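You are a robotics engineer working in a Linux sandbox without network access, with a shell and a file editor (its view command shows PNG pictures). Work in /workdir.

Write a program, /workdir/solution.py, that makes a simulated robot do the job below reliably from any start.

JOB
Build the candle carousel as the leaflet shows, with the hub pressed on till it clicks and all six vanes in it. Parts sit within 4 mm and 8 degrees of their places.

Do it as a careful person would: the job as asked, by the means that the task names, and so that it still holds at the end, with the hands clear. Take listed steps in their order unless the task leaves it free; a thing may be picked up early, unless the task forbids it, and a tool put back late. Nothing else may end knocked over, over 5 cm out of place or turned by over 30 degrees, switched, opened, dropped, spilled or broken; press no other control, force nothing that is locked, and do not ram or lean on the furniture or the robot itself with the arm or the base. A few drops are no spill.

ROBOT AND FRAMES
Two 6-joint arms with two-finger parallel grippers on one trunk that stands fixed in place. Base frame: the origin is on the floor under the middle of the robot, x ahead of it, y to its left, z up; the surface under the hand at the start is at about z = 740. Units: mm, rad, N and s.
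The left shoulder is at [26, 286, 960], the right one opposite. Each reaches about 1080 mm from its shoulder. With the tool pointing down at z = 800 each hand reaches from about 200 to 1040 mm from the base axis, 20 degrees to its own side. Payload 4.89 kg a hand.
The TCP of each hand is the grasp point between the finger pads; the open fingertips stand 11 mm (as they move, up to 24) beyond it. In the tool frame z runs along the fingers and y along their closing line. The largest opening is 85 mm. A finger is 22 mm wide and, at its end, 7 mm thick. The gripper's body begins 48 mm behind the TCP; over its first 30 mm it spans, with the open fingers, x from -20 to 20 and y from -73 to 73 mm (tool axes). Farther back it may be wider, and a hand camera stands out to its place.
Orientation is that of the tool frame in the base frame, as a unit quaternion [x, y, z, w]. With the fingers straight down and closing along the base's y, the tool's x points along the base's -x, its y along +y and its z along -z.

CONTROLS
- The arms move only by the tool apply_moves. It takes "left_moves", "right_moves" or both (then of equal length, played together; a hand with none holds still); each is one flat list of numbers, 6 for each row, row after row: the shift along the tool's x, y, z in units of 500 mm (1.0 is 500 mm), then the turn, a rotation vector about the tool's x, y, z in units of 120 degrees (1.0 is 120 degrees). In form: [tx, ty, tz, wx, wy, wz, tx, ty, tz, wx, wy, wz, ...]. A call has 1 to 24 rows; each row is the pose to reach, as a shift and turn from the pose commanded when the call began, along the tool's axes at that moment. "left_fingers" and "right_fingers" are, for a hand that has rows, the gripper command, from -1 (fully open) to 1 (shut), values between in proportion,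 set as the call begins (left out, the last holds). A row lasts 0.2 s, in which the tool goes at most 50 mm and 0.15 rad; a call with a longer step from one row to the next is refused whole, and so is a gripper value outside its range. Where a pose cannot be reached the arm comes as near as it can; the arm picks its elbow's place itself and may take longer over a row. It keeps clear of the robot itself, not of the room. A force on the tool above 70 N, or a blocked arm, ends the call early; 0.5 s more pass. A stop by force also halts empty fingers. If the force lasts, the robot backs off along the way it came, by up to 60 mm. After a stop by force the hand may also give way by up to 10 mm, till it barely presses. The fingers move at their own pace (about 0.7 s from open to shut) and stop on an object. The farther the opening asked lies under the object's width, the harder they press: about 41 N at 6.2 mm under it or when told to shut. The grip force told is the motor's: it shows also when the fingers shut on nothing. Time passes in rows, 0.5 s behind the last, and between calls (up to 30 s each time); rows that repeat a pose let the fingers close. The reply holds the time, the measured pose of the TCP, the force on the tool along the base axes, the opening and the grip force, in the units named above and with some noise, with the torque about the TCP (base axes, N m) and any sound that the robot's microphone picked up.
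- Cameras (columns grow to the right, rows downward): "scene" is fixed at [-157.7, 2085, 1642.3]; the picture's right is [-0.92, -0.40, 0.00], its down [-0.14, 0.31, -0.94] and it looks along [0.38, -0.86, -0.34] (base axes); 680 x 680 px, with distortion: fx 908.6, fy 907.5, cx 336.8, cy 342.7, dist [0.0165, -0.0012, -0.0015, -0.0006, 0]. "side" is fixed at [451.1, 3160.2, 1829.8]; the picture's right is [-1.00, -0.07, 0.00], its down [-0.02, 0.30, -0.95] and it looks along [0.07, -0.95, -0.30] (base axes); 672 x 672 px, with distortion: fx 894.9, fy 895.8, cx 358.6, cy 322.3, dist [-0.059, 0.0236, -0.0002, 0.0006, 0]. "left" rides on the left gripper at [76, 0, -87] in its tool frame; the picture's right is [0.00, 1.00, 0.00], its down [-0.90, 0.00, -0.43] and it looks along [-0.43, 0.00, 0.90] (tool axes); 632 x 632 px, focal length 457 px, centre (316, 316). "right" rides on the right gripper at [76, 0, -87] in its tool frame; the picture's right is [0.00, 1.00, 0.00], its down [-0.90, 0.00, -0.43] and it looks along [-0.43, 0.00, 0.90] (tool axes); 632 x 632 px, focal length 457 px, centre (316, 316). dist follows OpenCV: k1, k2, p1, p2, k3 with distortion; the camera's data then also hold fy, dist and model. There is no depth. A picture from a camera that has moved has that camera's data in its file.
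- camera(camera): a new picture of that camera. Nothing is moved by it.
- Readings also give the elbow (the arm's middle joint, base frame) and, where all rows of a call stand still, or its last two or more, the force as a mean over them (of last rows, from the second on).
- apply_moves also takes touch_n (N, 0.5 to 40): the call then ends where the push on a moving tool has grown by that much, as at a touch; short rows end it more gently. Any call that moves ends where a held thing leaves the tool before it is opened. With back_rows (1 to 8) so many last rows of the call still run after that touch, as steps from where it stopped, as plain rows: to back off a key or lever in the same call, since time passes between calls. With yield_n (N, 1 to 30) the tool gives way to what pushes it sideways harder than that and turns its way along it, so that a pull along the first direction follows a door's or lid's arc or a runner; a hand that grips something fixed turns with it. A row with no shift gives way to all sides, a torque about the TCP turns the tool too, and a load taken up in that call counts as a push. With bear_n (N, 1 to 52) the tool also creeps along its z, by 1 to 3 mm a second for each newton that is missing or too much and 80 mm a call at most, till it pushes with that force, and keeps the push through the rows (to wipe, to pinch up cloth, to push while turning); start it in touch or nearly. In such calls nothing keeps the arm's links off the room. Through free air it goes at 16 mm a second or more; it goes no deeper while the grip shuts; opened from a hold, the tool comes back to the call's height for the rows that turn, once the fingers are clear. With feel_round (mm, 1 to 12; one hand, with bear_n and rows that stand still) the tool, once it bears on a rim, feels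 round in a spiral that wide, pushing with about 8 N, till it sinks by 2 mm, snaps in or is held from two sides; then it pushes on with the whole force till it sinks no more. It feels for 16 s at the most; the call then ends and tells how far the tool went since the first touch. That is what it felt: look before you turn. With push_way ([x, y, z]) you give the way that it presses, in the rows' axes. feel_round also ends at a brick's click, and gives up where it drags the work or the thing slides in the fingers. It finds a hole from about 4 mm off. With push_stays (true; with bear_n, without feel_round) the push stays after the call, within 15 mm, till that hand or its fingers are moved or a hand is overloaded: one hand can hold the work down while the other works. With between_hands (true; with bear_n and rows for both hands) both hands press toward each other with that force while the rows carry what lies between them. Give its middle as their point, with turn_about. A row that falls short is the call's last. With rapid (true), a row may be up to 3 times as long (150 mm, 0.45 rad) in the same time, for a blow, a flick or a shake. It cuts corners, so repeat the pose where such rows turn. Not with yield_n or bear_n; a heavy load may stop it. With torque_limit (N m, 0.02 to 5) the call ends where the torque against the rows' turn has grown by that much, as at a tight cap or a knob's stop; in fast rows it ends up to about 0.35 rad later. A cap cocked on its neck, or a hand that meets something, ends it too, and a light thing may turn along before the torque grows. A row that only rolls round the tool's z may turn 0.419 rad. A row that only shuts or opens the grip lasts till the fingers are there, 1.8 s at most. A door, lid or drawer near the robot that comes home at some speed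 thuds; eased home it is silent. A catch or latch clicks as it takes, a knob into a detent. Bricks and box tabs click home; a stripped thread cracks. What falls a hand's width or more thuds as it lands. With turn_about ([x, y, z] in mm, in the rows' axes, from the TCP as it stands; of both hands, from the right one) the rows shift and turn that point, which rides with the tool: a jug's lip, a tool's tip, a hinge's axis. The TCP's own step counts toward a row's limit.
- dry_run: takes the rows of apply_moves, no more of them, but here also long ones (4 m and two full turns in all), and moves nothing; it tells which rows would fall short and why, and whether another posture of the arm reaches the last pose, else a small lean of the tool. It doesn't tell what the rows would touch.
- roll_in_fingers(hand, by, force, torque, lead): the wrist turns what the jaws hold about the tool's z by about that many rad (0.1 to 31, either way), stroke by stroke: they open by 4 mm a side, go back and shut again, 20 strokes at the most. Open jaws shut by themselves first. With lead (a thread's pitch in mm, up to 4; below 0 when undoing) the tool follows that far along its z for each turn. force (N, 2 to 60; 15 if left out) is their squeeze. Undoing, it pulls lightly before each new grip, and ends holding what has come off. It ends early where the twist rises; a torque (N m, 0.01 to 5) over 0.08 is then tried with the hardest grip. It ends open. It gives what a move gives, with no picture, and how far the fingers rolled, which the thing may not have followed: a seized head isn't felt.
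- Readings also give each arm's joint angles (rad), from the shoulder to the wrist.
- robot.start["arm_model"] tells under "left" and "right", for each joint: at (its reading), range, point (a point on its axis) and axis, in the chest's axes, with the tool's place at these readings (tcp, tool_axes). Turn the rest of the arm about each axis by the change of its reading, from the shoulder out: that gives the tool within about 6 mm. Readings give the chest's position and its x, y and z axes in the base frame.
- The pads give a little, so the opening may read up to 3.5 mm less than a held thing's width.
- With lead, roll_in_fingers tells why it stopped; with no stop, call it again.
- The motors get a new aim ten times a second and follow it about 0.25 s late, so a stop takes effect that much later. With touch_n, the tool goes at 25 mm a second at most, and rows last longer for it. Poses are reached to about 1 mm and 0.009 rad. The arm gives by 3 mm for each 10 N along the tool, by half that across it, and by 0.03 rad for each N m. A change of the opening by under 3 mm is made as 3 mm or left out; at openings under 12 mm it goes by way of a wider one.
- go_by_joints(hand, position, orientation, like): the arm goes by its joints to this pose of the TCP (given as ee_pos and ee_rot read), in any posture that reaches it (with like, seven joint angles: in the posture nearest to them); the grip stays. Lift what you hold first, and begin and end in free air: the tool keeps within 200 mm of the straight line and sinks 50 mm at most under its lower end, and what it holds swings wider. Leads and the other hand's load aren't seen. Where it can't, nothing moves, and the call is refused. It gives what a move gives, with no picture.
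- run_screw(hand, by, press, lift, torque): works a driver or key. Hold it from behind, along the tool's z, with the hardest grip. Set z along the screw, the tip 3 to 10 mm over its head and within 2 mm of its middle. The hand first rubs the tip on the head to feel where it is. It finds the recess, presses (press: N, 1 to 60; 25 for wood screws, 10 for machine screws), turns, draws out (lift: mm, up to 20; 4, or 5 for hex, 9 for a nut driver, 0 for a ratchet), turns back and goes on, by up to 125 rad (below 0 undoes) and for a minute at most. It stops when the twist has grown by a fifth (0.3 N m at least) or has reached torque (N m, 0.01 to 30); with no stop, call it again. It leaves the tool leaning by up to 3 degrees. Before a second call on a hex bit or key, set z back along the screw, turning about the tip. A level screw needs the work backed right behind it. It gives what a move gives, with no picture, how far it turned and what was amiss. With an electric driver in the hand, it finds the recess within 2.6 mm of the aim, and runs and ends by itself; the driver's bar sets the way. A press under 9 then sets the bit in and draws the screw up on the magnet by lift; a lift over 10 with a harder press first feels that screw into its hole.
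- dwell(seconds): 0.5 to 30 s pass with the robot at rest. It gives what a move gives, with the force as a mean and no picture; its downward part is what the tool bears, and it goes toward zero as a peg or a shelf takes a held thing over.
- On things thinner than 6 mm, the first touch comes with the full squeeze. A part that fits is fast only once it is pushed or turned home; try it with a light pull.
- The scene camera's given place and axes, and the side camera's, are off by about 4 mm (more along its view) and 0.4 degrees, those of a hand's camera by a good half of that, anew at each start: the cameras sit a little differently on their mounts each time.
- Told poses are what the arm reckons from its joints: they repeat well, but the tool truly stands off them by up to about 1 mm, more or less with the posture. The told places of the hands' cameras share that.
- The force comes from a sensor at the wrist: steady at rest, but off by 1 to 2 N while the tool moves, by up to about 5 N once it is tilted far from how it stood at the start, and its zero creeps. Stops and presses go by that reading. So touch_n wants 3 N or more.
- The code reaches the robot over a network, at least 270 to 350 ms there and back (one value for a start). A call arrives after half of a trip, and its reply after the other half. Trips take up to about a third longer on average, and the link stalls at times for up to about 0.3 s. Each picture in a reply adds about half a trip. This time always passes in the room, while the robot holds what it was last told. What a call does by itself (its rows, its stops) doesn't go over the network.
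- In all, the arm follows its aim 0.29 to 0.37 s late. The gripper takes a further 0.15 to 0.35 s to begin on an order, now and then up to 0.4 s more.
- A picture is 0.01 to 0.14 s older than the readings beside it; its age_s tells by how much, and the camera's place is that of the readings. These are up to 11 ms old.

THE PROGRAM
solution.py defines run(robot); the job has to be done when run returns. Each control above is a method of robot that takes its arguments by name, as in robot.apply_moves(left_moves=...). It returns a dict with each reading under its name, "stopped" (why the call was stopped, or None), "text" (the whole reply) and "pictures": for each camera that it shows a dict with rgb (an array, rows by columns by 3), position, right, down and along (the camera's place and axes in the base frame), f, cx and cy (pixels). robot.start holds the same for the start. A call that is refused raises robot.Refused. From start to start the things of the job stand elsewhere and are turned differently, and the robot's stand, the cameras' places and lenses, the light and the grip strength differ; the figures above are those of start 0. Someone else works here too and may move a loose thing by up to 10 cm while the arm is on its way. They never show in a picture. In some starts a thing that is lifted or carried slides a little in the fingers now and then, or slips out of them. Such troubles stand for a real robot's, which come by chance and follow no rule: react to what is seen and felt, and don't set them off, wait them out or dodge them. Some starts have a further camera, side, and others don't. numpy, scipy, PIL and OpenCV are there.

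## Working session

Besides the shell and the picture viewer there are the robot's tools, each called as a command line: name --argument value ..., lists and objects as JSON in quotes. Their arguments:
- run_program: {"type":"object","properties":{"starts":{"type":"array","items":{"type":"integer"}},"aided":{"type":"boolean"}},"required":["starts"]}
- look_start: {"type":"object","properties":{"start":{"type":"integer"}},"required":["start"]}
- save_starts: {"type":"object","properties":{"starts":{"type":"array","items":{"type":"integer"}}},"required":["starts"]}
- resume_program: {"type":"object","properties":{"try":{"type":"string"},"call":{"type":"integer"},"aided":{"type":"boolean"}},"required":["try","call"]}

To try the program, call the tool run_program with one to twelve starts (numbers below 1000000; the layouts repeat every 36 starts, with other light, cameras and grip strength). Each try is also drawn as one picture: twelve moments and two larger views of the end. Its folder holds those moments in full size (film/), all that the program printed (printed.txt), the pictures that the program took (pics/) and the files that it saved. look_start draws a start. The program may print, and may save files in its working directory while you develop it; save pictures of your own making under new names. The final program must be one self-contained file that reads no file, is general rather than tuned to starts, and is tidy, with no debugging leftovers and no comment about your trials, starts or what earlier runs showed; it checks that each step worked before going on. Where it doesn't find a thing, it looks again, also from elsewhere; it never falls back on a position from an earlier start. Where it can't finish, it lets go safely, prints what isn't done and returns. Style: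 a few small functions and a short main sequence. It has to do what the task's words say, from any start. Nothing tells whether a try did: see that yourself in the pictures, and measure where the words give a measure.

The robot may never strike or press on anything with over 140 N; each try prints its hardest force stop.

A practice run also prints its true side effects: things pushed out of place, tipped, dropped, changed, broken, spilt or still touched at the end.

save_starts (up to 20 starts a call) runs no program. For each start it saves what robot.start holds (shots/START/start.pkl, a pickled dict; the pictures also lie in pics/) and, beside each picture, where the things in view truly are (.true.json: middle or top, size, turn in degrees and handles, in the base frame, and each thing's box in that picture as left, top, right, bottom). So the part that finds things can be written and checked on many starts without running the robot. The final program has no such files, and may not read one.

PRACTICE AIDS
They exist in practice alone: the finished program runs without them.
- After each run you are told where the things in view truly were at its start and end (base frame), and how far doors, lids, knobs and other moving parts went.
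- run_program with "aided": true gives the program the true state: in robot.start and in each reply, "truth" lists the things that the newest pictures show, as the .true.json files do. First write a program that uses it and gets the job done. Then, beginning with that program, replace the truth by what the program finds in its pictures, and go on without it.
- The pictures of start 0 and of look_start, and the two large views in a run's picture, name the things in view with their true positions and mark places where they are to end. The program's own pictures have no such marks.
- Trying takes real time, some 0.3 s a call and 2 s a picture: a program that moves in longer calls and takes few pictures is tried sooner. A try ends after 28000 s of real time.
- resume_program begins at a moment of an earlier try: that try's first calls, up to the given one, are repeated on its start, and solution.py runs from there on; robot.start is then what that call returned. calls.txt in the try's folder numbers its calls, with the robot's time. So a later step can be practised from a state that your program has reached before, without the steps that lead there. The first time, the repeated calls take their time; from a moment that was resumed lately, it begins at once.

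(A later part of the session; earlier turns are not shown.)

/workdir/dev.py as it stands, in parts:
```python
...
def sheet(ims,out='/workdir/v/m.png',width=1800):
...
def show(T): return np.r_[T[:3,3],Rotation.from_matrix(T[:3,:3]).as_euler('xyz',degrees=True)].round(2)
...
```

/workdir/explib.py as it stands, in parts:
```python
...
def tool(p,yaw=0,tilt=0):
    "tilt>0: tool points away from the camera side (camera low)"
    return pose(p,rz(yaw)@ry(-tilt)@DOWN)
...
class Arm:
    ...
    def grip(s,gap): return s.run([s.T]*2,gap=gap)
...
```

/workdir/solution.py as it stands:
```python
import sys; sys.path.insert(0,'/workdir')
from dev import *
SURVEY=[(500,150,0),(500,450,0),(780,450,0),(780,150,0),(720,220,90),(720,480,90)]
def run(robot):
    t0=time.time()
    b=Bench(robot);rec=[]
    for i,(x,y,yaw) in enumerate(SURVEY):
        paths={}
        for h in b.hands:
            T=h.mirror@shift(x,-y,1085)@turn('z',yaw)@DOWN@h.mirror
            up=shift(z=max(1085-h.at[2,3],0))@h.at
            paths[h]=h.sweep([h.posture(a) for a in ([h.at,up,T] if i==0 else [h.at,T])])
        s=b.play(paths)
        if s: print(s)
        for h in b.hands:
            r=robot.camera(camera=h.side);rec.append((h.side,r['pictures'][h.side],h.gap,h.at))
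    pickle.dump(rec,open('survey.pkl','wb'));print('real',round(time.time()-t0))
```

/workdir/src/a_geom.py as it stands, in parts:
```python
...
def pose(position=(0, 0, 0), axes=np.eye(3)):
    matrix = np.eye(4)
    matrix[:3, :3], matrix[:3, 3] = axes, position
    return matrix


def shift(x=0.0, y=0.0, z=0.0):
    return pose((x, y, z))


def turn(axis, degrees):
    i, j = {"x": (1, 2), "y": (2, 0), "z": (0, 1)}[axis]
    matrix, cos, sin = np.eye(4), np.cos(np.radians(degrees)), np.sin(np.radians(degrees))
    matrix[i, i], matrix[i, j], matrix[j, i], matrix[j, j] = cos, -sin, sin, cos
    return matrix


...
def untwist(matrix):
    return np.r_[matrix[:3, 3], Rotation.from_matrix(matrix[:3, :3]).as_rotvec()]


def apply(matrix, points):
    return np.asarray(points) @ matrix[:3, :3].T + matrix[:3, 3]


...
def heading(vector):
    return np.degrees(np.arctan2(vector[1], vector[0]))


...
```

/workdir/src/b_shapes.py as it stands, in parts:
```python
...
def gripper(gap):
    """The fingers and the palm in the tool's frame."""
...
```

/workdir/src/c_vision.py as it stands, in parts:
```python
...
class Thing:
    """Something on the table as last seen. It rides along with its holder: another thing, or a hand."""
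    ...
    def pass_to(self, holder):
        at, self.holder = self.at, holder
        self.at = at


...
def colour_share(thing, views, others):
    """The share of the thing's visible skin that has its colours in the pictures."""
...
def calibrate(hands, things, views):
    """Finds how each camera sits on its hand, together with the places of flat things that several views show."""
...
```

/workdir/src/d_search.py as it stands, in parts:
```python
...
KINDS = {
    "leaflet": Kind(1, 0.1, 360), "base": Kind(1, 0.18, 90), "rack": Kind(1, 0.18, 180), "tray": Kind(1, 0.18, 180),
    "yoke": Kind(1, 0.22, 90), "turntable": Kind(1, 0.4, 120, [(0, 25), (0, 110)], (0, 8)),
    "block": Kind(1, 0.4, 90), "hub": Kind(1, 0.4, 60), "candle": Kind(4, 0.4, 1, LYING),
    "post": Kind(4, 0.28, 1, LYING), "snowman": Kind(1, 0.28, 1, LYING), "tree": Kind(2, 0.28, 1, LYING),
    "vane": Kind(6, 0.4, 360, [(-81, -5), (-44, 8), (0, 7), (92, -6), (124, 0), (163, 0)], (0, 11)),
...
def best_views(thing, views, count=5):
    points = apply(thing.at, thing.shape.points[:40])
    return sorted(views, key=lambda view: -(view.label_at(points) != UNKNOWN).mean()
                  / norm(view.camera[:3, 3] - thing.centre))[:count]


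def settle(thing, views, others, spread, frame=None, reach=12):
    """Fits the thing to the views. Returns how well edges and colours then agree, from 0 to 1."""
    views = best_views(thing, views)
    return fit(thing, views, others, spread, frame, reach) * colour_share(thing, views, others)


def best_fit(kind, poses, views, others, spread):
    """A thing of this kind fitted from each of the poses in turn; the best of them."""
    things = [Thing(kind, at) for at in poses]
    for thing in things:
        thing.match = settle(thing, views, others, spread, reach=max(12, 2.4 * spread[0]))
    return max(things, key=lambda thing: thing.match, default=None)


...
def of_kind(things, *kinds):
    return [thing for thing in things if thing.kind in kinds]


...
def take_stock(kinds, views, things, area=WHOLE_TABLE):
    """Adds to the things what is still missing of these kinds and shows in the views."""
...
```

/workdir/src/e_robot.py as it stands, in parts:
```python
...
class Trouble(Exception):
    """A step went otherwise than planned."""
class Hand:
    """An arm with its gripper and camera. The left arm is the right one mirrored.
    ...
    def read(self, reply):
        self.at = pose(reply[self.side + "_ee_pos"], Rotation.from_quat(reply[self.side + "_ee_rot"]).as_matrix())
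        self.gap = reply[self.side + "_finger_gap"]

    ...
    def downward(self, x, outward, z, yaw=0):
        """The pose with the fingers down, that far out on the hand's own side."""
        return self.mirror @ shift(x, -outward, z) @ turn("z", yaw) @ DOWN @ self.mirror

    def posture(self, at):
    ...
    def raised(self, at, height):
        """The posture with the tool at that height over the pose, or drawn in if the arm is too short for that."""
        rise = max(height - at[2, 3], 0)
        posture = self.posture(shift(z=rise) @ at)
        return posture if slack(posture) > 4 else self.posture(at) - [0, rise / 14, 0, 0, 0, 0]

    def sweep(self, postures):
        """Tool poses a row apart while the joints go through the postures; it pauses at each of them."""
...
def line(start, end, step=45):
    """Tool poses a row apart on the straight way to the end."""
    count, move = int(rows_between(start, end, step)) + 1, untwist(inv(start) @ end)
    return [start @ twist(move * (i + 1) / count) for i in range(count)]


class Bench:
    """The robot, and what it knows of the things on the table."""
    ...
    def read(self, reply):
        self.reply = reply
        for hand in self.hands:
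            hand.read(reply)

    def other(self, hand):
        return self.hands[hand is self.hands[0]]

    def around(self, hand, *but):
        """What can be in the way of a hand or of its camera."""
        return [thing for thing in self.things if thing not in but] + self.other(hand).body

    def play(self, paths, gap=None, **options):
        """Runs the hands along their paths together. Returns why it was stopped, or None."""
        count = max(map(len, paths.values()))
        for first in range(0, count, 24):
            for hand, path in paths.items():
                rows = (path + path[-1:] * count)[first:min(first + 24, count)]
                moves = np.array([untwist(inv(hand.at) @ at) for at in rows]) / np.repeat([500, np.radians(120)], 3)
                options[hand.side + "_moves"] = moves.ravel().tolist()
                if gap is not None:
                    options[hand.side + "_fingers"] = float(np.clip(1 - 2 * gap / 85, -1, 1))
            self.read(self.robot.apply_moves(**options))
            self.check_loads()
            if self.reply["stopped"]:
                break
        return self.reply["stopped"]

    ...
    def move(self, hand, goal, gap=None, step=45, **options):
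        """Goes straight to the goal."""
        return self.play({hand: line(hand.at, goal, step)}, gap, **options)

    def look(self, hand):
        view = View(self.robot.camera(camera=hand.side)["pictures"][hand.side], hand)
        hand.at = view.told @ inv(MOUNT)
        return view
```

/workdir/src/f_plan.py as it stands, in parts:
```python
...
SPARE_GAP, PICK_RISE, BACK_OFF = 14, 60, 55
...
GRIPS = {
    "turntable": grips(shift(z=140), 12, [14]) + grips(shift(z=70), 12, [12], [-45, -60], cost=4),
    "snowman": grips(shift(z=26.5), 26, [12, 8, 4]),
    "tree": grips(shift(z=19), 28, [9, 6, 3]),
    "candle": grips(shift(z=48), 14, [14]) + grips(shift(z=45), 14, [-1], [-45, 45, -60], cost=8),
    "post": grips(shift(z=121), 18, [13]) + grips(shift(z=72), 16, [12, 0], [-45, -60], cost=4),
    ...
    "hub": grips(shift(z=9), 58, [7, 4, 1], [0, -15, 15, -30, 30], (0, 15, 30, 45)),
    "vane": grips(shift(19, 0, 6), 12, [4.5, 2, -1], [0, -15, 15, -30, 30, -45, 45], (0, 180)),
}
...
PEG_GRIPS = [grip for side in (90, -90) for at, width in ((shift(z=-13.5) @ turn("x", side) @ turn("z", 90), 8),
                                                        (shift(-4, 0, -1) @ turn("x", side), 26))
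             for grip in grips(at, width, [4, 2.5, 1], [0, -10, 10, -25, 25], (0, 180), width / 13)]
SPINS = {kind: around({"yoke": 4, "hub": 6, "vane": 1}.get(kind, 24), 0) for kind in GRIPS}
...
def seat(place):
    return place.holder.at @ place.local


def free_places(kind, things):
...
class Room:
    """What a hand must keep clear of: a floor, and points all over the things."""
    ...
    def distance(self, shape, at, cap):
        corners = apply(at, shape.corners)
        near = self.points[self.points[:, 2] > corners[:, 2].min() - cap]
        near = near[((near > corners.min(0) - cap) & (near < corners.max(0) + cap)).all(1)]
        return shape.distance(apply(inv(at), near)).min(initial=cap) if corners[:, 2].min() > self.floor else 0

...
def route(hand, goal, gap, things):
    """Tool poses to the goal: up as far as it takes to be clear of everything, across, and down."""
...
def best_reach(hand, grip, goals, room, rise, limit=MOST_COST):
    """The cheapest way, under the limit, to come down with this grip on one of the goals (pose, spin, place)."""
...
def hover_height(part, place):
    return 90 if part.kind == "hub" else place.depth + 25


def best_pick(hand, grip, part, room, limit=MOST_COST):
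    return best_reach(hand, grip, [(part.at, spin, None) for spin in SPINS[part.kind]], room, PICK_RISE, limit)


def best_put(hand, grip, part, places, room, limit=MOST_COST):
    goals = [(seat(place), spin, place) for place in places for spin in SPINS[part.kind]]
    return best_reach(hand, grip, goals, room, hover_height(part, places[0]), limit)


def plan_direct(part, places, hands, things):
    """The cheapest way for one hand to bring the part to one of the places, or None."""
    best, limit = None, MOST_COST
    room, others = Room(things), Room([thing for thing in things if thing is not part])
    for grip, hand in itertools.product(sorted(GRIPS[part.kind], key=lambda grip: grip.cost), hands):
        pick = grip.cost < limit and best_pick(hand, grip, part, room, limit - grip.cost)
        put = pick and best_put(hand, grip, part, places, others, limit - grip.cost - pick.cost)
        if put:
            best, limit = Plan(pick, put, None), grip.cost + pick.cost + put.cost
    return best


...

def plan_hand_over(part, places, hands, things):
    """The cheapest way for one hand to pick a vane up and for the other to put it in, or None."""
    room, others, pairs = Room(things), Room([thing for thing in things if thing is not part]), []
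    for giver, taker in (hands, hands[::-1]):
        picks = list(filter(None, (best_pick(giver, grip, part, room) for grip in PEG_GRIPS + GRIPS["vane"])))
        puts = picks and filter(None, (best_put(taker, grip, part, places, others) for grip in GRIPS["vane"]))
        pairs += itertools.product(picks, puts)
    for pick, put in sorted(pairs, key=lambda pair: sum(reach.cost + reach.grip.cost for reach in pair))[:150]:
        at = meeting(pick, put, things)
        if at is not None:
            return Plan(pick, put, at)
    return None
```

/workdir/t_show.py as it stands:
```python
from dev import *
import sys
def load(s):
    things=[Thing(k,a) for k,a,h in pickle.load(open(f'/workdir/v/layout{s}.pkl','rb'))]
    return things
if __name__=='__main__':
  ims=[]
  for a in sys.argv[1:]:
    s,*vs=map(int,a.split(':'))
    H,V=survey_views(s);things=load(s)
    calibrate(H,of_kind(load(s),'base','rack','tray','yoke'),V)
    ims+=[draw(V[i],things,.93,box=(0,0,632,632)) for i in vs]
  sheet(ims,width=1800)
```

```bash
cd /workdir && python3 - <<'E'
p='/workdir/src/f_plan.py';s=open(p).read()
s=s.replace('''    return best_reach(hand, grip, [(part.at, spin, None) for spin in SPINS[part.kind]], room, PICK_RISE, limit)''','''    spins = [turn("x", roll) for roll in (0, -9, 9)] if grip.width == 26 and part.kind == "vane" else SPINS[part.kind]
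    return best_reach(hand, grip, [(part.at, spin, None) for spin in spins], room, PICK_RISE, limit)''')
open(p,'w').write(s)
E
cat > t_dbg.py <<'E'
from t_show import *
things=load(35);hands=[Hand(n) for n in SIDES]
part=sorted(of_kind(things,'vane'),key=lambda t:t.at[2,2])[0];print(show(part.at))
room=Room(things)
def mutual(g,h):
    giver = Room([Thing("hand", g.tool @ shift(z=z), shape) for shape in (gripper(g.width + SPARE_GAP), gripper(g.width), HOUSING) for z in (0, -20)], -np.inf)
    return min(giver.distance(shape, h.tool @ shift(z=z), 9) for shape in (gripper(h.width + SPARE_GAP), gripper(h.width), HOUSING) for z in (0, -20))
T=[g for g in GRIPS['vane'][::3]]
print(' '*52,[ (round(np.degrees(np.arctan2(-g.tool[0,2],-g.tool[2,2]))),'cam+' if g.tool[0,0]>0 else 'cam-') for g in T])
for g in PEG_GRIPS:
    r=best_pick(hands[0],g,part,room)
    if r: print(g.width,g.tool[:3,3].round(),g.tool[:3,2].round(2),g.tool[:3,0].round(1),round(g.cost,1),round(r.cost,1),[round(mutual(g,h)) for h in T])
E
python3 t_dbg.py
```

```text
[876.88 528.65 745.53 -81.22  -4.98 140.3 ]
                                                     [(0, 'cam-'), (0, 'cam+'), (-15, 'cam-'), (15, 'cam+'), (15, 'cam-'), (-15, 'cam+'), (-30, 'cam-'), (30, 'cam+'), (30, 'cam-'), (-30, 'cam+'), (-45, 'cam-'), (45, 'cam+'), (45, 'cam-'), (-45, 'cam+')]
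26 [ -4. -20.  -1.] [ 0.  1. -0.] [-1.  0. -0.] 2.0 4.0 [-4, -4, -6, -2, -2, -6, -8, 3, 3, -8, -13, 2, 2, -13]
26 [ -4. -21.  -1.] [ 0.  1. -0.] [-1.  0. -0.] 2.8 4.0 [-3, -3, -5, -2, -2, -5, -7, 3, 3, -7, -11, 2, 2, -11]
26 [ -4. -23.  -1.] [ 0.  1. -0.] [-1.  0. -0.] 3.5 4.0 [-1, -1, -3, 0, 0, -3, -7, 3, 3, -7, -10, 2, 2, -10]
26 [ -4. -20.  -1.] [-0.  1. -0.] [ 1.  0. -0.] 2.0 2.9 [-2, -2, -6, 0, 0, -6, -8, 4, 4, -8, -13, 4, 4, -13]
26 [ -4. -21.  -1.] [-0.  1. -0.] [ 1.  0. -0.] 2.8 2.9 [-2, -2, -5, 1, 1, -5, -8, 4, 4, -8, -11, 4, 4, -11]
26 [ -4. -23.  -1.] [-0.  1. -0.] [ 1.  0. -0.] 3.5 2.9 [-1, -1, -4, 1, 1, -4, -7, 4, 4, -7, -10, 4, 4, -10]
26 [ -8. -21.  -1.] [ 0.17  0.98 -0.  ] [-1.   0.2 -0. ] 3.8 5.0 [-1, -1, -5, 3, 3, -5, -9, 4, 4, -9, -14, 4, 4, -14]
26 [ -8. -23.  -1.] [ 0.17  0.98 -0.  ] [-1.   0.2 -0. ] 4.5 5.0 [0, 0, -4, 4, 4, -4, -8, 4, 4, -8, -13, 4, 4, -13]
26 [ -1. -20.  -1.] [-0.17  0.98 -0.  ] [ 1.   0.2 -0. ] 3.0 2.9 [-5, -5, -6, -4, -4, -6, -7, 0, 0, -7, -8, 2, 2, -8]
26 [ -0. -21.  -1.] [-0.17  0.98 -0.  ] [ 1.   0.2 -0. ] 3.8 2.9 [-4, -4, -5, -3, -3, -5, -6, 0, 0, -6, -7, 2, 2, -7]
26 [ -0. -23.  -1.] [-0.17  0.98 -0.  ] [ 1.   0.2 -0. ] 4.5 2.9 [-3, -3, -4, -2, -2, -4, -5, 1, 1, -5, -5, 2, 2, -5]
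26 [ -1. -20.  -1.] [-0.17  0.98 -0.  ] [-1.  -0.2  0. ] 3.0 4.0 [-7, -7, -6, -6, -6, -6, -7, 0, 0, -7, -8, 0, 0, -8]
26 [ -0. -21.  -1.] [-0.17  0.98 -0.  ] [-1.  -0.2  0. ] 3.8 4.0 [-6, -6, -5, -5, -5, -5, -6, 0, 0, -6, -7, 0, 0, -7]
26 [ -0. -23.  -1.] [-0.17  0.98 -0.  ] [-1.  -0.2  0. ] 4.5 4.0 [-5, -5, -3, -5, -5, -3, -5, 0, 0, -5, -7, 0, 0, -7]
26 [ -8. -21.  -1.] [ 0.17  0.98 -0.  ] [ 1.  -0.2 -0. ] 3.8 3.7 [0, 0, -5, 4, 4, -5, -9, 6, 6, -9, -15, 6, 6, -15]
26 [ -8. -23.  -1.] [ 0.17  0.98 -0.  ] [ 1.  -0.2 -0. ] 4.5 3.7 [1, 1, -4, 4, 4, -4, -8, 6, 6, -8, -14, 6, 6, -14]
26 [  6. -21.  -1.] [-0.42  0.91 -0.  ] [ 0.9  0.4 -0. ] 9.0 3.5 [-6, -6, -5, -9, -9, -5, -4, -8, -8, -4, -4, -2, -2, -4]
26 [  6. -21.  -1.] [-0.42  0.91 -0.  ] [-0.9 -0.4  0. ] 9.0 4.5 [-6, -6, -4, -11, -11, -4, -3, -8, -8, -3, -4, -3, -3, -4]
```

```bash
cd /workdir && python3 - <<'E'
p='/workdir/src/f_plan.py';s=open(p).read()
s=s.replace("shift(-4, 0, -1)","shift(-7, 0, -1)").replace("shift(19, 0, 6)","shift(17.5, 0, 6)")
open(p,'w').write(s)
p='/workdir/src/d_search.py';s=open(p).read()
s=s.replace('''    views = best_views(thing, views)
    return fit(thing, views, others, spread, frame, reach) * colour_share(thing, views, others)
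''','''    views = best_views(thing, views)
    thing.match = fit(thing, views, others, spread, frame, reach) * colour_share(thing, views, others)
    height = apply(thing.at, thing.shape.corners)[:, 2].min() - TABLE
    if abs(height) < 2.5 and not thing.holder:
        thing.at = shift(z=-height) @ thing.at
    return thing.match >= KINDS[thing.kind].least
''').replace('''"""Fits the thing to the views. Returns how well edges and colours then agree, from 0 to 1."""''','''"""Fits the thing to the views, and tells whether edges and colours then agree well enough."""''').replace("        thing.match = settle(thing","        settle(thing")
open(p,'w').write(s)
E
export OMP_NUM_THREADS=1 OPENBLAS_NUM_THREADS=1; ( (python3 t_find.py $(seq 0 17) > v/fa.txt; python3 t_plan.py $(seq 0 17)) > v/a.txt 2>&1 &) ; python3 t_find.py $(seq 18 35) > v/fb.txt; echo
```

```text
(no output)
```

```bash
cd /workdir && export OMP_NUM_THREADS=1 OPENBLAS_NUM_THREADS=1; python3 t_plan.py $(seq 18 35) > v/b.txt 2>&1; sleep 20; grep -h -v 'n=25' v/fa.txt v/fb.txt | cut -c1-110; cat v/a.txt v/b.txt | sed 's/ v[LR]-\?[0-9]*:[0-9]+[0-7]//g'
```

```text
== 2 24s n=24 cal 0.78 lea38 bas52 rac46 tra71 yok53 tur79 hub86 can78 pos55 sno54 tre52 van72 odd [] rej []
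== 7 17s n=24 cal 0.75 lea46 bas43 rac47 tra53 yok42 tur80 hub83 can74 pos46 sno49 tre53 van66 odd [] rej [('v
== 12 21s n=24 cal 0.77 lea32 bas43 rac34 tra64 yok47 tur77 hub87 can79 pos54 sno53 tre53 van68 odd [] rej []
== 18 22s n=24 cal 0.73 lea35 bas40 rac43 tra58 yok54 tur76 hub78 can78 pos55 sno56 tre55 van65 odd [] rej []
== 29 15s n=24 cal 0.75 lea41 bas40 rac39 tra52 yok42 tur78 hub86 can74 pos45 sno50 tre57 van65 odd [] rej [('
== 33 21s n=24 cal 0.76 lea39 bas53 rac58 tra60 yok57 tur76 hub79 can70 pos49 sno55 tre48 van64 sno!(np.float6
0 [752.   7.] 12s tR15:2+14 HLw26/0:6+4 HLw26/-15:4+7 HLw26/0:7+5
1 [817. -21.] 15s sL-45:7+6 HLw26/0:6+4 HRw26/-15:8+6 HRw26/-15:10+6 HLw26/-15:5+80
2 [751.  23.] 11s tR15:1+11 HLw26/-15:4+5 HRw26/0:5+5 HLw26/-15:7+7
3 [689.  22.] 16s HLw26/-15:4+5 HRw26/15:4+5 HLw26/-15:5+7
4 [770. 114.] 18s HLw26/-15:4+5 HLw26/-15:5+8 HRw26/-15:5+6
5 [701.  40.] 18s HLw26/-15:4+5 HRw26/15:6+5
6 [688. -88.] 17s tR15:2+10 HLw8/0:12+4 HLw26/0:5+4 HRw26/-15:5+6
7 [ 654. -130.] 17s HLw8/0:9+4 HRw26/-15:5+5 HLw26/0:5+5
8 [763.  98.] 18s tR15:5+14 HLw26/-15:5+5 HRw26/0:7+4
9 [509.  71.] 15s tR15:2+10 tR15:2+10 HLw8/0:10+4 HLw26/-15:4+5 HLw26/-15:4+7
10 [886.  29.] 19s c--!!! HLw26/-15:5+5 v--!!! v--!!! v--!!! v--!!!
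11 [704.  21.] 19s tR15:1+10 HLw26/-15:5+5 HRw26/15:5+5 HLw26/-15:5+7 HLw26/0:7+7
12 [750.  -9.] 15s HLw26/-15:5+5 HRw26/-15:5+6 v--!!!
13 [629. -50.] 15s HLw26/15:4+4 HLw26/0:6+4 HRw26/-15:6+6
14 [689.  58.] 17s HLw26/-15:4+5 HLw26/0:6+4
15 [701.  24.] 15s HLw26/0:5+4 HLw26/0:6+4 HLw26/-15:7+7
16 [618. -18.] 14s tR15:2+10 HLw26/15:5+4 HRw26/-15:4+5
17 [694.  14.] 15s sR15:2+10 HLw26/-15:4+5 HLw26/15:5+5 HRw26/-15:5+6
18 [676. -25.] 14s tR15:2+10 HRw26/0:5+4 HLw26/15:5+5 HLw26/-15:5+7
19 [800.  38.] 15s tR15:5+12 HLw26/-15:5+5 HLw26/-15:4+7 HRw26/-15:5+6 vL0:3+8 vL-15:8+8
20 [845.  -2.] 13s tR-15:2+13 HLw26/-15:4+5 v--!!! HRw26/-15:5+80 v--!!!
21 [ 759. -126.] 17s tR15:2+10 HLw26/0:6+4 HLw26/0:9+4 HLw26/15:5+7
22 [744.  18.] 20s HLw26/-15:4+5 HLw26/0:7+5 HRw26/-15:5+6
23 [801. -61.] 14s tR15:1+11 HLw26/0:6+4 HLw26/-15:8+7 vR0:3+8 vR-15:11+8
24 [694.  61.] 17s tL15:2+11 HLw26/-15:4+5 HRw26/15:5+5
25 [633. -84.] 17s tR15:2+10 v--!!! HLw26/-15:4+5 HLw26/15:5+5
26 [771.  12.] 16s tL15:4+11 HLw26/-15:4+5 HRw26/-15:8+6 v--!!!
27 [655. -16.] 19s tR15:3+11 tR15:2+11 HLw8/0:10+4 HRw26/-15:4+5 HLw26/-15:5+6 HLw26/15:4+7
28 [772.  38.] 16s tR-30:2+10 HLw26/-15:5+5 HRw26/-15:4+6 HLw26/-15:4+7
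29 [758. -72.] 14s tR15:2+11 HLw26/-15:5+5 HLw26/0:7+40
30 [780. -66.] 11s tR15:1+10 HLw26/-15:5+5 v--!!! v--!!! vL-15:8+8
31 [728. -47.] 16s tR15:1+10 HRw26/-15:4+5 HLw26/15:5+5 HLw26/-15:5+6
32 [699.  -7.] 15s tR15:2+10 HLw26/0:5+4 HLw26/15:4+5 HLw26/15:5+6
33 [ 707. -146.] 15s HLw26/15:5+4 HRw26/-15:5+5 v--!!! HLw26/-15:4+6
34 [773. -61.] 11s v--!!! HRw26/0:9+4 vL0:2+8
35 [699.  85.] 13s tR15:2+11 HLw26/-15:5+5 HLw26/-15:4+7 HRw26/15:5+5
```

```bash
cd /workdir && cat > src/g_work.py <<'E'
# ---------------------------------------------------------------- handling

SURVEY = [(500, 150, 1085), (500, 450, 1085), (780, 450, 1085), (780, 150, 1085), (720, 220, 1085, 90), (720, 480, 1085, 90)]
PARKED = (420, 560, 1100)
# How far a fit may move a thing, in mm and degrees.
RESTING, HELD = (3, 3, 0.7, 1, 1, 4), (2, 1.5, 2, 1, 4, 1)
HOLDING = {"base": (2, 2, 1, 0.1, 0.1, 1), "turntable": (1.5, 1.5, 1, 1, 1, 6), "hub": (2, 2, 1, 1, 1, 6)}


def offset(a, b):
    return norm((a - b)[:3, 3])


def travel(bench, hand, goal, gap=None):
    stopped = bench.play({hand: route(hand, goal, gap or hand.gap, bench.around(hand, hand.load))}, gap)
    if stopped or offset(hand.at, goal) > 4:
        raise Trouble(f"the {hand.side} hand did not arrive ({stopped})")


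def park(bench, hand):
    if offset(hand.at, hand.downward(*PARKED)) > 10:
        travel(bench, hand, hand.downward(*PARKED))


def survey(bench):
    """Pictures of the whole table from both hands."""
    views = []
    bench.play({hand: hand.sweep([hand.posture(hand.at), hand.raised(hand.at, 1085)]) for hand in bench.hands}, 85)
    for spot in SURVEY:
        bench.play({hand: hand.sweep([hand.posture(hand.at), hand.posture(hand.downward(*spot))]) for hand in bench.hands})
        views += [bench.look(hand) for hand in bench.hands]
    return views


def get_bearings(bench):
    """Finds the large things, calibrates the cameras on them and then finds the rest."""
    views, things = survey(bench), bench.things
    take_stock(["leaflet"], views, things, FAR_SIDE)
    take_stock(["base", "rack", "tray", "yoke"], views, things)
    calibrate(bench.hands, of_kind(things, "base", "rack", "tray", "yoke"), views)
    take_stock(list(KINDS)[1:], views, things)


def look_again(bench):
    """Forgets the loose things that are no longer where they were, and looks for all that are missing."""
    views, things = survey(bench), bench.things
    for thing in [thing for thing in things if not thing.done and thing.kind not in ("leaflet", "base")]:
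        if not settle(thing, views, [other for other in things if other is not thing], RESTING):
            things.remove(thing)
    take_stock(list(KINDS)[1:], views, things)


def grasp(bench, part, reach, approach):
    """Looks at the part from where the hand hovers, moves in along the approach and shuts the fingers on it."""
    hand, grip = reach.hand, reach.grip
    if not settle(part, [bench.look(hand)], bench.around(hand, part), RESTING):
        raise Trouble(f"the {part.kind} is not where it was")
    tool = part.at @ reach.spin @ grip.tool
    start = pose(0.8 * approach) @ tool
    bench.play({hand: line(hand.at, start) + line(start, tool)}, touch_n=5)
    if offset(hand.at, tool) > 2.5:
        bench.move(hand, start)
        raise Trouble(f"the fingers met something on their way to the {part.kind}")
    bench.move(hand, hand.at, gap=0)
    if not -4.5 < hand.gap - grip.width < 3:
        bench.move(hand, hand.at, gap=grip.width + SPARE_GAP)
        bench.move(hand, start)
        raise Trouble(f"the fingers did not shut on the {part.kind}")
    part.holder, part.local = hand, inv(turn("z", heading(reach.spin[:, 0])) @ grip.tool)
    hand.load, hand.load_gap = part, hand.gap


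def let_go(bench, hand, holder, retreat):
    hand.load.pass_to(holder)
    hand.load = None
    bench.move(hand, hand.at, gap=hand.gap + SPARE_GAP)
    bench.move(hand, pose(retreat) @ hand.at)


def measure_load(bench, hand, view):
    """Finds how the part now sits in the fingers."""
    part = hand.load
    if not settle(part, [view], bench.around(hand, part), HELD, hand.at @ shift(z=12), reach=16):
        raise Trouble(f"the {part.kind} does not show in the fingers")


def pick_up(bench, part, reach):
    hand, rise = reach.hand, PICK_RISE * UP
    park(bench, bench.other(hand))
    travel(bench, hand, pose(rise) @ part.at @ reach.spin @ reach.grip.tool, reach.grip.width + SPARE_GAP)
    grasp(bench, part, reach, rise)
    bench.move(hand, pose(rise) @ hand.at, step=20)
    measure_load(bench, hand, bench.look(hand))


def hand_over(bench, part, plan):
    giver, taker, grip = plan.pick.hand, plan.put.hand, plan.put.grip
    travel(bench, giver, plan.meeting @ inv(part.local))
    back = -BACK_OFF * (part.at @ grip.tool)[:3, 2]
    travel(bench, taker, pose(back) @ part.at @ grip.tool, grip.width + SPARE_GAP)
    grasp(bench, part, plan.put, back)
    giver.load = None
    bench.move(giver, giver.at, gap=giver.gap + SPARE_GAP)
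    bench.move(giver, giver.at @ shift(z=-2 * BACK_OFF))
    park(bench, giver)
    measure_load(bench, taker, bench.look(taker))


def aim(bench, hand, place, spin):
    """Looks at the held part and at its place. Returns the pose of the tool that seats it."""
    view = bench.look(hand)
    measure_load(bench, hand, view)
    holder = place.holder
    if not settle(holder, [view], bench.around(hand, holder), HOLDING[holder.kind], holder.at):
        raise Trouble(f"the {holder.kind} is not where it was")
    return seat(place) @ spin @ inv(hand.load.local)


def put_in(bench, hand, places):
    part = hand.load
    grip = Grip(inv(part.local), hand.gap, 0)
    reach = best_put(hand, grip, part, places, Room(bench.around(hand, part)))
    if not reach:
        raise Trouble(f"the {part.kind} can't be brought to its place as it is held")
    place, spin, hover = reach.place, reach.spin, hover_height(part, reach.place)
    travel(bench, hand, shift(z=hover) @ seat(place) @ spin @ grip.tool)
    for attempt in range(3):
        tool = aim(bench, hand, place, spin)
        bench.move(hand, shift(z=place.depth + 3) @ tool, step=20)
        if part.kind != "hub":
            tool = aim(bench, hand, place, spin)
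            bench.move(hand, shift(z=place.depth + 3) @ tool)
        bench.move(hand, shift(z=-4) @ tool, step=2.5, touch_n=8)
        if part.kind == "hub":
            bench.move(hand, hand.at, bear_n=45, push_way=list(-hand.at[2, :3]))
        if hand.at[2, 3] - tool[2, 3] < 2.5:
            break
        bench.move(hand, shift(z=hover) @ tool, step=20)
    else:
        raise Trouble(f"the {part.kind} does not go in")
    let_go(bench, hand, place.holder, PICK_RISE * UP)
    settle(part, [bench.look(hand)], bench.around(hand, part), RESTING)
    part.done = True


def install(bench, kinds):
    """Puts one more part of these kinds in its place."""
    for part in sorted((thing for thing in of_kind(bench.things, *kinds) if not thing.done), key=lambda thing: thing.at[2, 2] > 0.8):
        places = free_places(part.kind, bench.things)
        if part.kind != "vane":
            places = [max(places, key=lambda place: norm((seat(place)[:3, 3] - PAN_AXIS)[:2]))]
        plan = plan_direct(part, places, bench.hands, bench.things)
        if not plan and part.kind == "vane":
            plan = plan_hand_over(part, places, bench.hands, bench.things)
        if plan:
            pick_up(bench, part, plan.pick)
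            if plan.meeting is not None:
                hand_over(bench, part, plan)
            return put_in(bench, plan.put.hand, places)
    raise Trouble(f"no way was found to fetch a {kinds[-1]}")


STEPS = [("turntable",), ("snowman", "tree"), ("candle",), ("post",), ("yoke",), ("hub",), ("vane",)]


def missing(bench, kinds):
    return sum(KINDS[kind].count for kind in kinds) - sum(thing.done for thing in of_kind(bench.things, *kinds))


def run(robot):
    bench = Bench(robot)
    get_bearings(bench)
    for kinds in STEPS:
        while missing(bench, kinds):
            install(bench, kinds)
    for hand in bench.hands:
        park(bench, hand)
E
cat > wrap.py <<'E'
"""Development wrapper: logs, overlays, checkpoints."""
import os,sys,pickle,time,glob,json,traceback
G={}
exec(open('/workdir/dev.py').read(),G)
np=G['np'];show=G['show'];inv=G['inv'];untwist=G['untwist']
S=dict(calls=0,clock=0,n=0,bench=None,drawn=[])
OPT=json.load(open('/workdir/opt.json')) if os.path.exists('/workdir/opt.json') else {}
F=open('log.txt','w') if os.path.basename(os.getcwd())!='workdir' else sys.stdout
def log(*a): print(f"[{S['calls']} {S['clock']:.0f}s]",*a,file=F,flush=True)
def fmt(v,n=1): return '('+' '.join(f'{x:.{n}f}' for x in v)+')'
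class Proxy:
    def __init__(s,r): s.r=r;s.start=r.start;s.Refused=r.Refused
    def __getattr__(s,name):
        f=getattr(s.r,name)
        def call(**k):
            r=f(**k);S['calls']+=1;S['clock']=r.get('clock',S['clock'])
            if name!='camera':
                sides=[x for x in ('left','right') if x+'_moves' in k]
                o={a:(round(b,2) if isinstance(b,float) else b) for a,b in k.items() if not a.endswith('moves') and a!='push_way'}
                extra=[l for l in r['text'].split('\n') if not l.startswith(('left_','right_','clock','chest','time'))]
                log('  ',name if name!='apply_moves' else 'mv',''.join(x[0] for x in sides),len(k[sides[0]+'_moves'])//6 if sides else '',o or '',*[fmt(r[x+'_ee_pos'])+' F'+fmt(r[x+'_force'])+f" gap {r[x+'_finger_gap']}" for x in sides[:1]],'STOP '+r['stopped'] if r['stopped'] else '',' | '.join(extra)[:300])
            return r
        return call
def hook(name,before=None,after=None):
    f=G[name]
    def g(*a,**k):
        x=before(*a,**k) if before else None
        r=f(*a,**k)
        if after: after(r,x,*a,**k)
        return r
    G[name]=g
def settled(r,old,thing,views,others,spread,frame=None,reach=12):
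    if len(views)>2: return
    fr=G['pose'](thing.centre) if frame is None else frame
    d=untwist(inv(fr)@thing.at@inv(old)@fr)*[1,1,1,57.3,57.3,57.3]
    S['n']+=1
    log(f"  fit#{S['n']}",thing.kind,f'{thing.match:.2f}','' if r else 'LOW','d',fmt(d),'at',fmt(show(thing.at)))
    if OPT.get('draw',1):
        try: G['cv2'].imwrite(f"fit{S['n']:03d}.jpg",G['draw'](views[0],[thing],1.0,others=others+[thing],box=(0,0,632,632))[:,:,::-1])
        except Exception as e: log('draw',e)
hook('settle',lambda t,*a,**k:t.at.copy(),settled)
def dump(b):
    T=b.things;ix=lambda h:None if h is None else T.index(h) if h in T else h.side if hasattr(h,'side') else None
    return dict(things=[(t.kind,t.local if ix(t.holder) is not None else t.at,ix(t.holder),t.done) for t in T],mounts=[h.mount_error for h in b.hands])
def restore(b,d):
    b.things[:]=[G['Thing'](k,l) for k,l,h,done in d['things']]
    for t,(k,l,h,done) in zip(b.things,d['things']): t.holder=None if h is None else b.things[h];t.done=done
    for h,m in zip(b.hands,d['mounts']): h.mount_error=m
def checkpoint(b,kinds,*a):
    S['bench']=b;log('== install',kinds);pickle.dump(dump(b),open(f"state{S['calls']+S.get('base',0)}.pkl",'wb'))
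    if kinds[0]==OPT.get('stop'): raise SystemExit
hook('install',checkpoint)
def planned(r,t0,part,*a):
    gn=lambda g:f"w{g.width} {fmt(show(g.tool),0)}"
    log('plan',part.kind,fmt(show(part.at)),f'{time.process_time()-t0:.1f}s',*([f"{x.hand.side} {gn(x.grip)} cost {x.cost:.1f};" for x in r[:2]] if r else ['NONE']))
hook('plan_direct',lambda *a:time.process_time(),planned);hook('plan_hand_over',lambda *a:time.process_time(),planned)
def bearings(r,x,b): log('found',len(b.things),[k for k in G['KINDS'] if len(G['of_kind'](b.things,k))<G['KINDS'][k].count],*[fmt(untwist(h.mount_error)*[1,1,1,1e3,1e3,1e3]) for h in b.hands])
hook('get_bearings',None,bearings);hook('look_again',None,bearings)
_T=G['Trouble'].__init__
def trouble(s,*a): Exception.__init__(s,*a);log('TROUBLE',*a)
G['Trouble'].__init__=trouble
def run(robot):
    t0=time.time()
    if OPT.get('resume'):
        robot.start=robot.dwell(seconds=0.5)
        S['base']=int(OPT['resume'].split('state')[1][:-4])+1
        G['get_bearings']=lambda b:restore(b,pickle.load(open(OPT['resume'],'rb')))
    try: G['run'](Proxy(robot))
    except SystemExit: pass
    except G['Trouble'] as e: print('TROUBLE',e)
    except Exception: log(traceback.format_exc());print(traceback.format_exc()[-600:])
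    b=S['bench']
    if b: print('done',sum(t.done for t in b.things),'real',round(time.time()-t0))
E
cat > dev_solution.py <<'E'
import sys; sys.path.insert(0,'/workdir')
from wrap import run
E
cp dev_solution.py solution.py; echo '{"stop":"post"}' > opt.json; python3 -c "import wrap"
```

```text
(no output)
```

run_program --starts '[0]'

```text
start 0: the program ran to its end; ended at 96 s after 43 calls; force stops 0; side effects: cc snowman is still touched; picture: runs/010_start0/film.png
truly, at the start (base frame, mm): carousel base middle [753.0, 7.0, 762.0], turned -106.0 degrees; carousel turntable middle [553.0, -218.0, 820.0], turned -154.0 degrees; wooden tree middle [582.0, -64.0, 772.0], turned -87.0 degrees; wooden tree middle [737.0, -420.0, 772.0], turned 161.0 degrees; wooden snowman middle [882.0, -416.0, 772.0], turned -96.0 degrees; turned post middle [899.0, -189.0, 819.0], turned -117.0 degrees; red candle middle [849.0, -163.0, 780.0], turned -117.0 degrees; turned post middle [873.0, -238.0, 819.0], turned -117.0 degrees; red candle middle [824.0, -212.0, 780.0], turned -117.0 degrees; turned post middle [848.0, -287.0, 819.0], turned -117.0 degrees; red candle middle [799.0, -261.0, 780.0], turned -117.0 degrees; turned post middle [823.0, -335.0, 819.0], turned -117.0 degrees; red candle middle [773.0, -310.0, 780.0], turned -117.0 degrees; cross yoke middle [776.0, 308.0, 746.0], turned -58.0 degrees; fan vane middle [527.0, 515.0, 751.0], turned -104.0 degrees; fan vane middle [618.0, 360.0, 765.0], turned 1.0 degrees
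truly, at the end (base frame, mm): carousel base middle [753.0, 7.0, 762.0], turned -106.0 degrees; carousel turntable middle [752.0, 7.0, 843.0], turned -124.0 degrees; wooden tree middle [582.0, -64.0, 772.0], turned -87.0 degrees; wooden tree middle [737.0, -420.0, 772.0], turned 161.0 degrees; wooden snowman middle [791.0, 24.0, 853.0], turned -77.0 degrees; turned post middle [899.0, -189.0, 819.0], turned -117.0 degrees; red candle middle [849.0, -163.0, 780.0], turned -117.0 degrees; turned post middle [873.0, -238.0, 819.0], turned -117.0 degrees; red candle middle [824.0, -212.0, 780.0], turned -117.0 degrees; turned post middle [848.0, -287.0, 819.0], turned -117.0 degrees; red candle middle [799.0, -261.0, 780.0], turned -117.0 degrees; turned post middle [823.0, -335.0, 819.0], turned -117.0 degrees; red candle middle [773.0, -310.0, 780.0], turned -117.0 degrees; cross yoke middle [776.0, 308.0, 746.0], turned -58.0 degrees; fan vane middle [527.0, 515.0, 751.0], turned -104.0 degrees; fan vane middle [618.0, 360.0, 765.0], turned 1.0 degrees
TROUBLE the snowman does not show in the fingers
done 1 real 308
```

```bash
cd /workdir && cut -c1-260 runs/010_start0/log.txt | tail -n +7; cat > fits.py <<'E'
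import sys,cv2,numpy as np
from dev import sheet
r=sys.argv[1];z=float(sys.argv[2])
ims=[]
for a in sys.argv[3:]:
    n,*box=a.split(':');im=cv2.imread(f'runs/{r}/fit{int(n):03d}.jpg')[:,:,::-1]
    if box: x0,y0,x1,y1=map(int,box[0].split(','));im=im[y0:y1,x0:x1]
    im=cv2.resize(im,None,fx=z,fy=z,interpolation=cv2.INTER_AREA if z<1 else cv2.INTER_CUBIC).copy();cv2.putText(im,n,(5,20),0,.7,(255,255,0),2);ims.append(im)
sheet(ims,width=1800)
E
python3 fits.py 010_start0 0.7 1 2 3 4 5 6 7 8 9 10 11 12 2>&1 | tail -1
```

```text
[17 23s]    mv lr 7  (721.0 479.2 1085.4) F(-0.5 -0.4 0.0) gap 85.1  left joints allow a turn about the tool's z of: [1.047, -4.887] | right joints allow a turn about the tool's z of: [4.887, -1.047]
[19 23s] found 25 [] (-0.7 -0.3 2.8 1.7 -0.2 3.5) (-0.0 -1.0 -4.5 -1.2 -1.0 3.1)
[19 23s] == install ('turntable',)
[19 23s] plan turntable (589.6 -220.1 741.3 21.4 13.0 -123.9) 0.1s right w12 (-0 0 150 180 0 180) cost 2.7; right w12 (-0 0 150 180 0 180) cost 0.1;
[20 46s]    mv l 13  (419.8 558.9 1099.4) F(1.0 -0.8 -0.1) gap 85.1  left joints allow a turn about the tool's z of: [2.269, -3.665]
[21 51s]    mv r 18 {'right_fingers': 0.39} (526.4 -216.4 937.2) F(0.4 -0.5 1.3) gap 25.9  right joints allow a turn about the tool's z of: [2.618, -3.316]
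[22 51s]   fit#1 turntable 0.83  d (0.3 -0.6 -0.0 0.3 -0.0 0.1) at (589.9 -220.2 741.3 21.2 13.3 -123.9)
[23 55s]    mv r 3 {'touch_n': 5} (526.8 -217.1 878.1) F(1.0 -0.4 1.0) gap 25.9  right joints allow a turn about the tool's z of: [2.618, -3.316]
[24 56s]    mv r 1 {'right_fingers': 1.0} (526.6 -217.2 878.1) F(1.1 -0.6 0.9) gap 11.8  right joints allow a turn about the tool's z of: [2.618, -3.316]
[25 58s]    mv r 3  (526.9 -217.1 937.5) F(1.2 -0.8 -0.5) gap 11.8  right joints allow a turn about the tool's z of: [2.618, -3.316]
[26 58s]   fit#2 turntable 0.80  d (-0.7 -0.3 0.5 -0.2 0.7 0.3) at (589.8 -220.2 800.2 20.7 13.3 -124.0)
[27 63s]    mv r 18  (753.5 7.3 952.4) F(-0.1 -0.3 -0.8) gap 11.8  right joints allow a turn about the tool's z of: [3.142, -2.793]
[28 63s]   fit#3 turntable 0.83  d (-0.3 0.0 0.3 0.1 0.1 0.0) at (754.0 6.3 800.9 -0.2 -0.8 -90.9)
[28 63s]   fit#4 base 0.71  d (-0.1 0.6 -0.0 0.1 0.0 -0.0) at (752.4 7.7 740.2 -0.6 -0.0 -15.6)
[29 65s]    mv r 2  (751.2 8.5 931.0) F(-0.1 -0.2 -0.3) gap 11.8  right joints allow a turn about the tool's z of: [3.142, -2.793]
[30 65s]   fit#5 turntable 0.81  d (-0.1 0.0 -0.0 0.0 0.0 0.1) at (751.1 8.0 779.3 -0.4 -0.4 -90.4)
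[30 65s]   fit#6 base 0.72  d (-0.1 -0.4 -0.0 0.1 0.0 -0.0) at (752.2 7.4 740.2 -0.5 0.0 -15.6)
[31 67s]    mv r 1  (752.4 8.6 930.4) F(-0.5 -0.2 -0.6) gap 11.8  right joints allow a turn about the tool's z of: [3.142, -2.793]
[32 70s]    mv r 12 {'touch_n': 8} (752.0 8.6 906.9) F(-0.1 -0.3 1.0) gap 11.8 STOP stopped in row 12 (right hand): the force on the tool changed by as much as was asked; the commanded pose now lies on the row's line, as far along as the tool got right joints 
[33 72s]    mv r 1 {'right_fingers': 0.39} (752.0 8.6 906.9) F(-0.1 -0.4 0.3) gap 25.5  right joints allow a turn about the tool's z of: [3.142, -2.793]
[34 74s]    mv r 2  (751.1 8.1 966.6) F(0.1 -0.5 0.4) gap 25.5  right joints allow a turn about the tool's z of: [3.142, -2.793]
[35 74s]   fit#7 turntable 0.83  d (-1.0 -0.1 -0.3 0.2 0.2 0.0) at (752.2 8.2 755.4 -0.1 -0.1 -90.5)
[35 74s] == install ('snowman', 'tree')
[35 74s] plan snowman (881.2 -415.3 739.2 -0.1 0.0 0.2) 2.2s right w26 (3 0 38 180 -15 180) cost 2.3; right w26 (3 0 38 180 -15 180) cost 13.6;
[36 81s]    mv r 20 {'right_fingers': 0.06} (883.3 -418.1 836.7) F(-0.2 0.3 0.1) gap 39.6  right joints allow a turn about the tool's z of: [2.094, -3.84]
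[37 81s]   fit#8 snowman 0.60  d (0.5 -0.3 0.0 0.3 0.2 -1.7) at (881.5 -415.4 739.2 0.1 0.2 -1.5)
[38 85s]    mv r 3 {'touch_n': 5} (883.4 -418.9 777.6) F(-0.8 -0.1 0.3) gap 39.6  right joints allow a turn about the tool's z of: [2.094, -3.84]
[39 87s]    mv r 1 {'right_fingers': 1.0} (883.4 -418.9 777.6) F(-0.8 -0.3 0.7) gap 24.4  right joints allow a turn about the tool's z of: [2.094, -3.84]
[40 89s]    mv r 3  (883.5 -418.9 837.8) F(-0.3 0.3 -0.7) gap 24.4  right joints allow a turn about the tool's z of: [2.094, -3.84]
[41 89s]   fit#9 snowman 0.47  d (0.8 -0.3 -1.6 -0.3 -0.1 -0.0) at (881.3 -415.2 801.3 0.2 -0.1 -1.6)
[42 95s]    mv r 23  (788.1 25.0 852.4) F(-1.0 0.0 -0.1) gap 24.4  right joints allow a turn about the tool's z of: [2.443, -3.665]
[43 95s]   fit#10 snowman 0.05 LOW d (3.5 0.5 1.3 0.0 1.7 -0.1) at (780.2 27.6 815.6 1.4 0.7 44.1)
[43 95s] TROUBLE the snowman does not show in the fingers
TypeError: 'NoneType' object is not subscriptable
```

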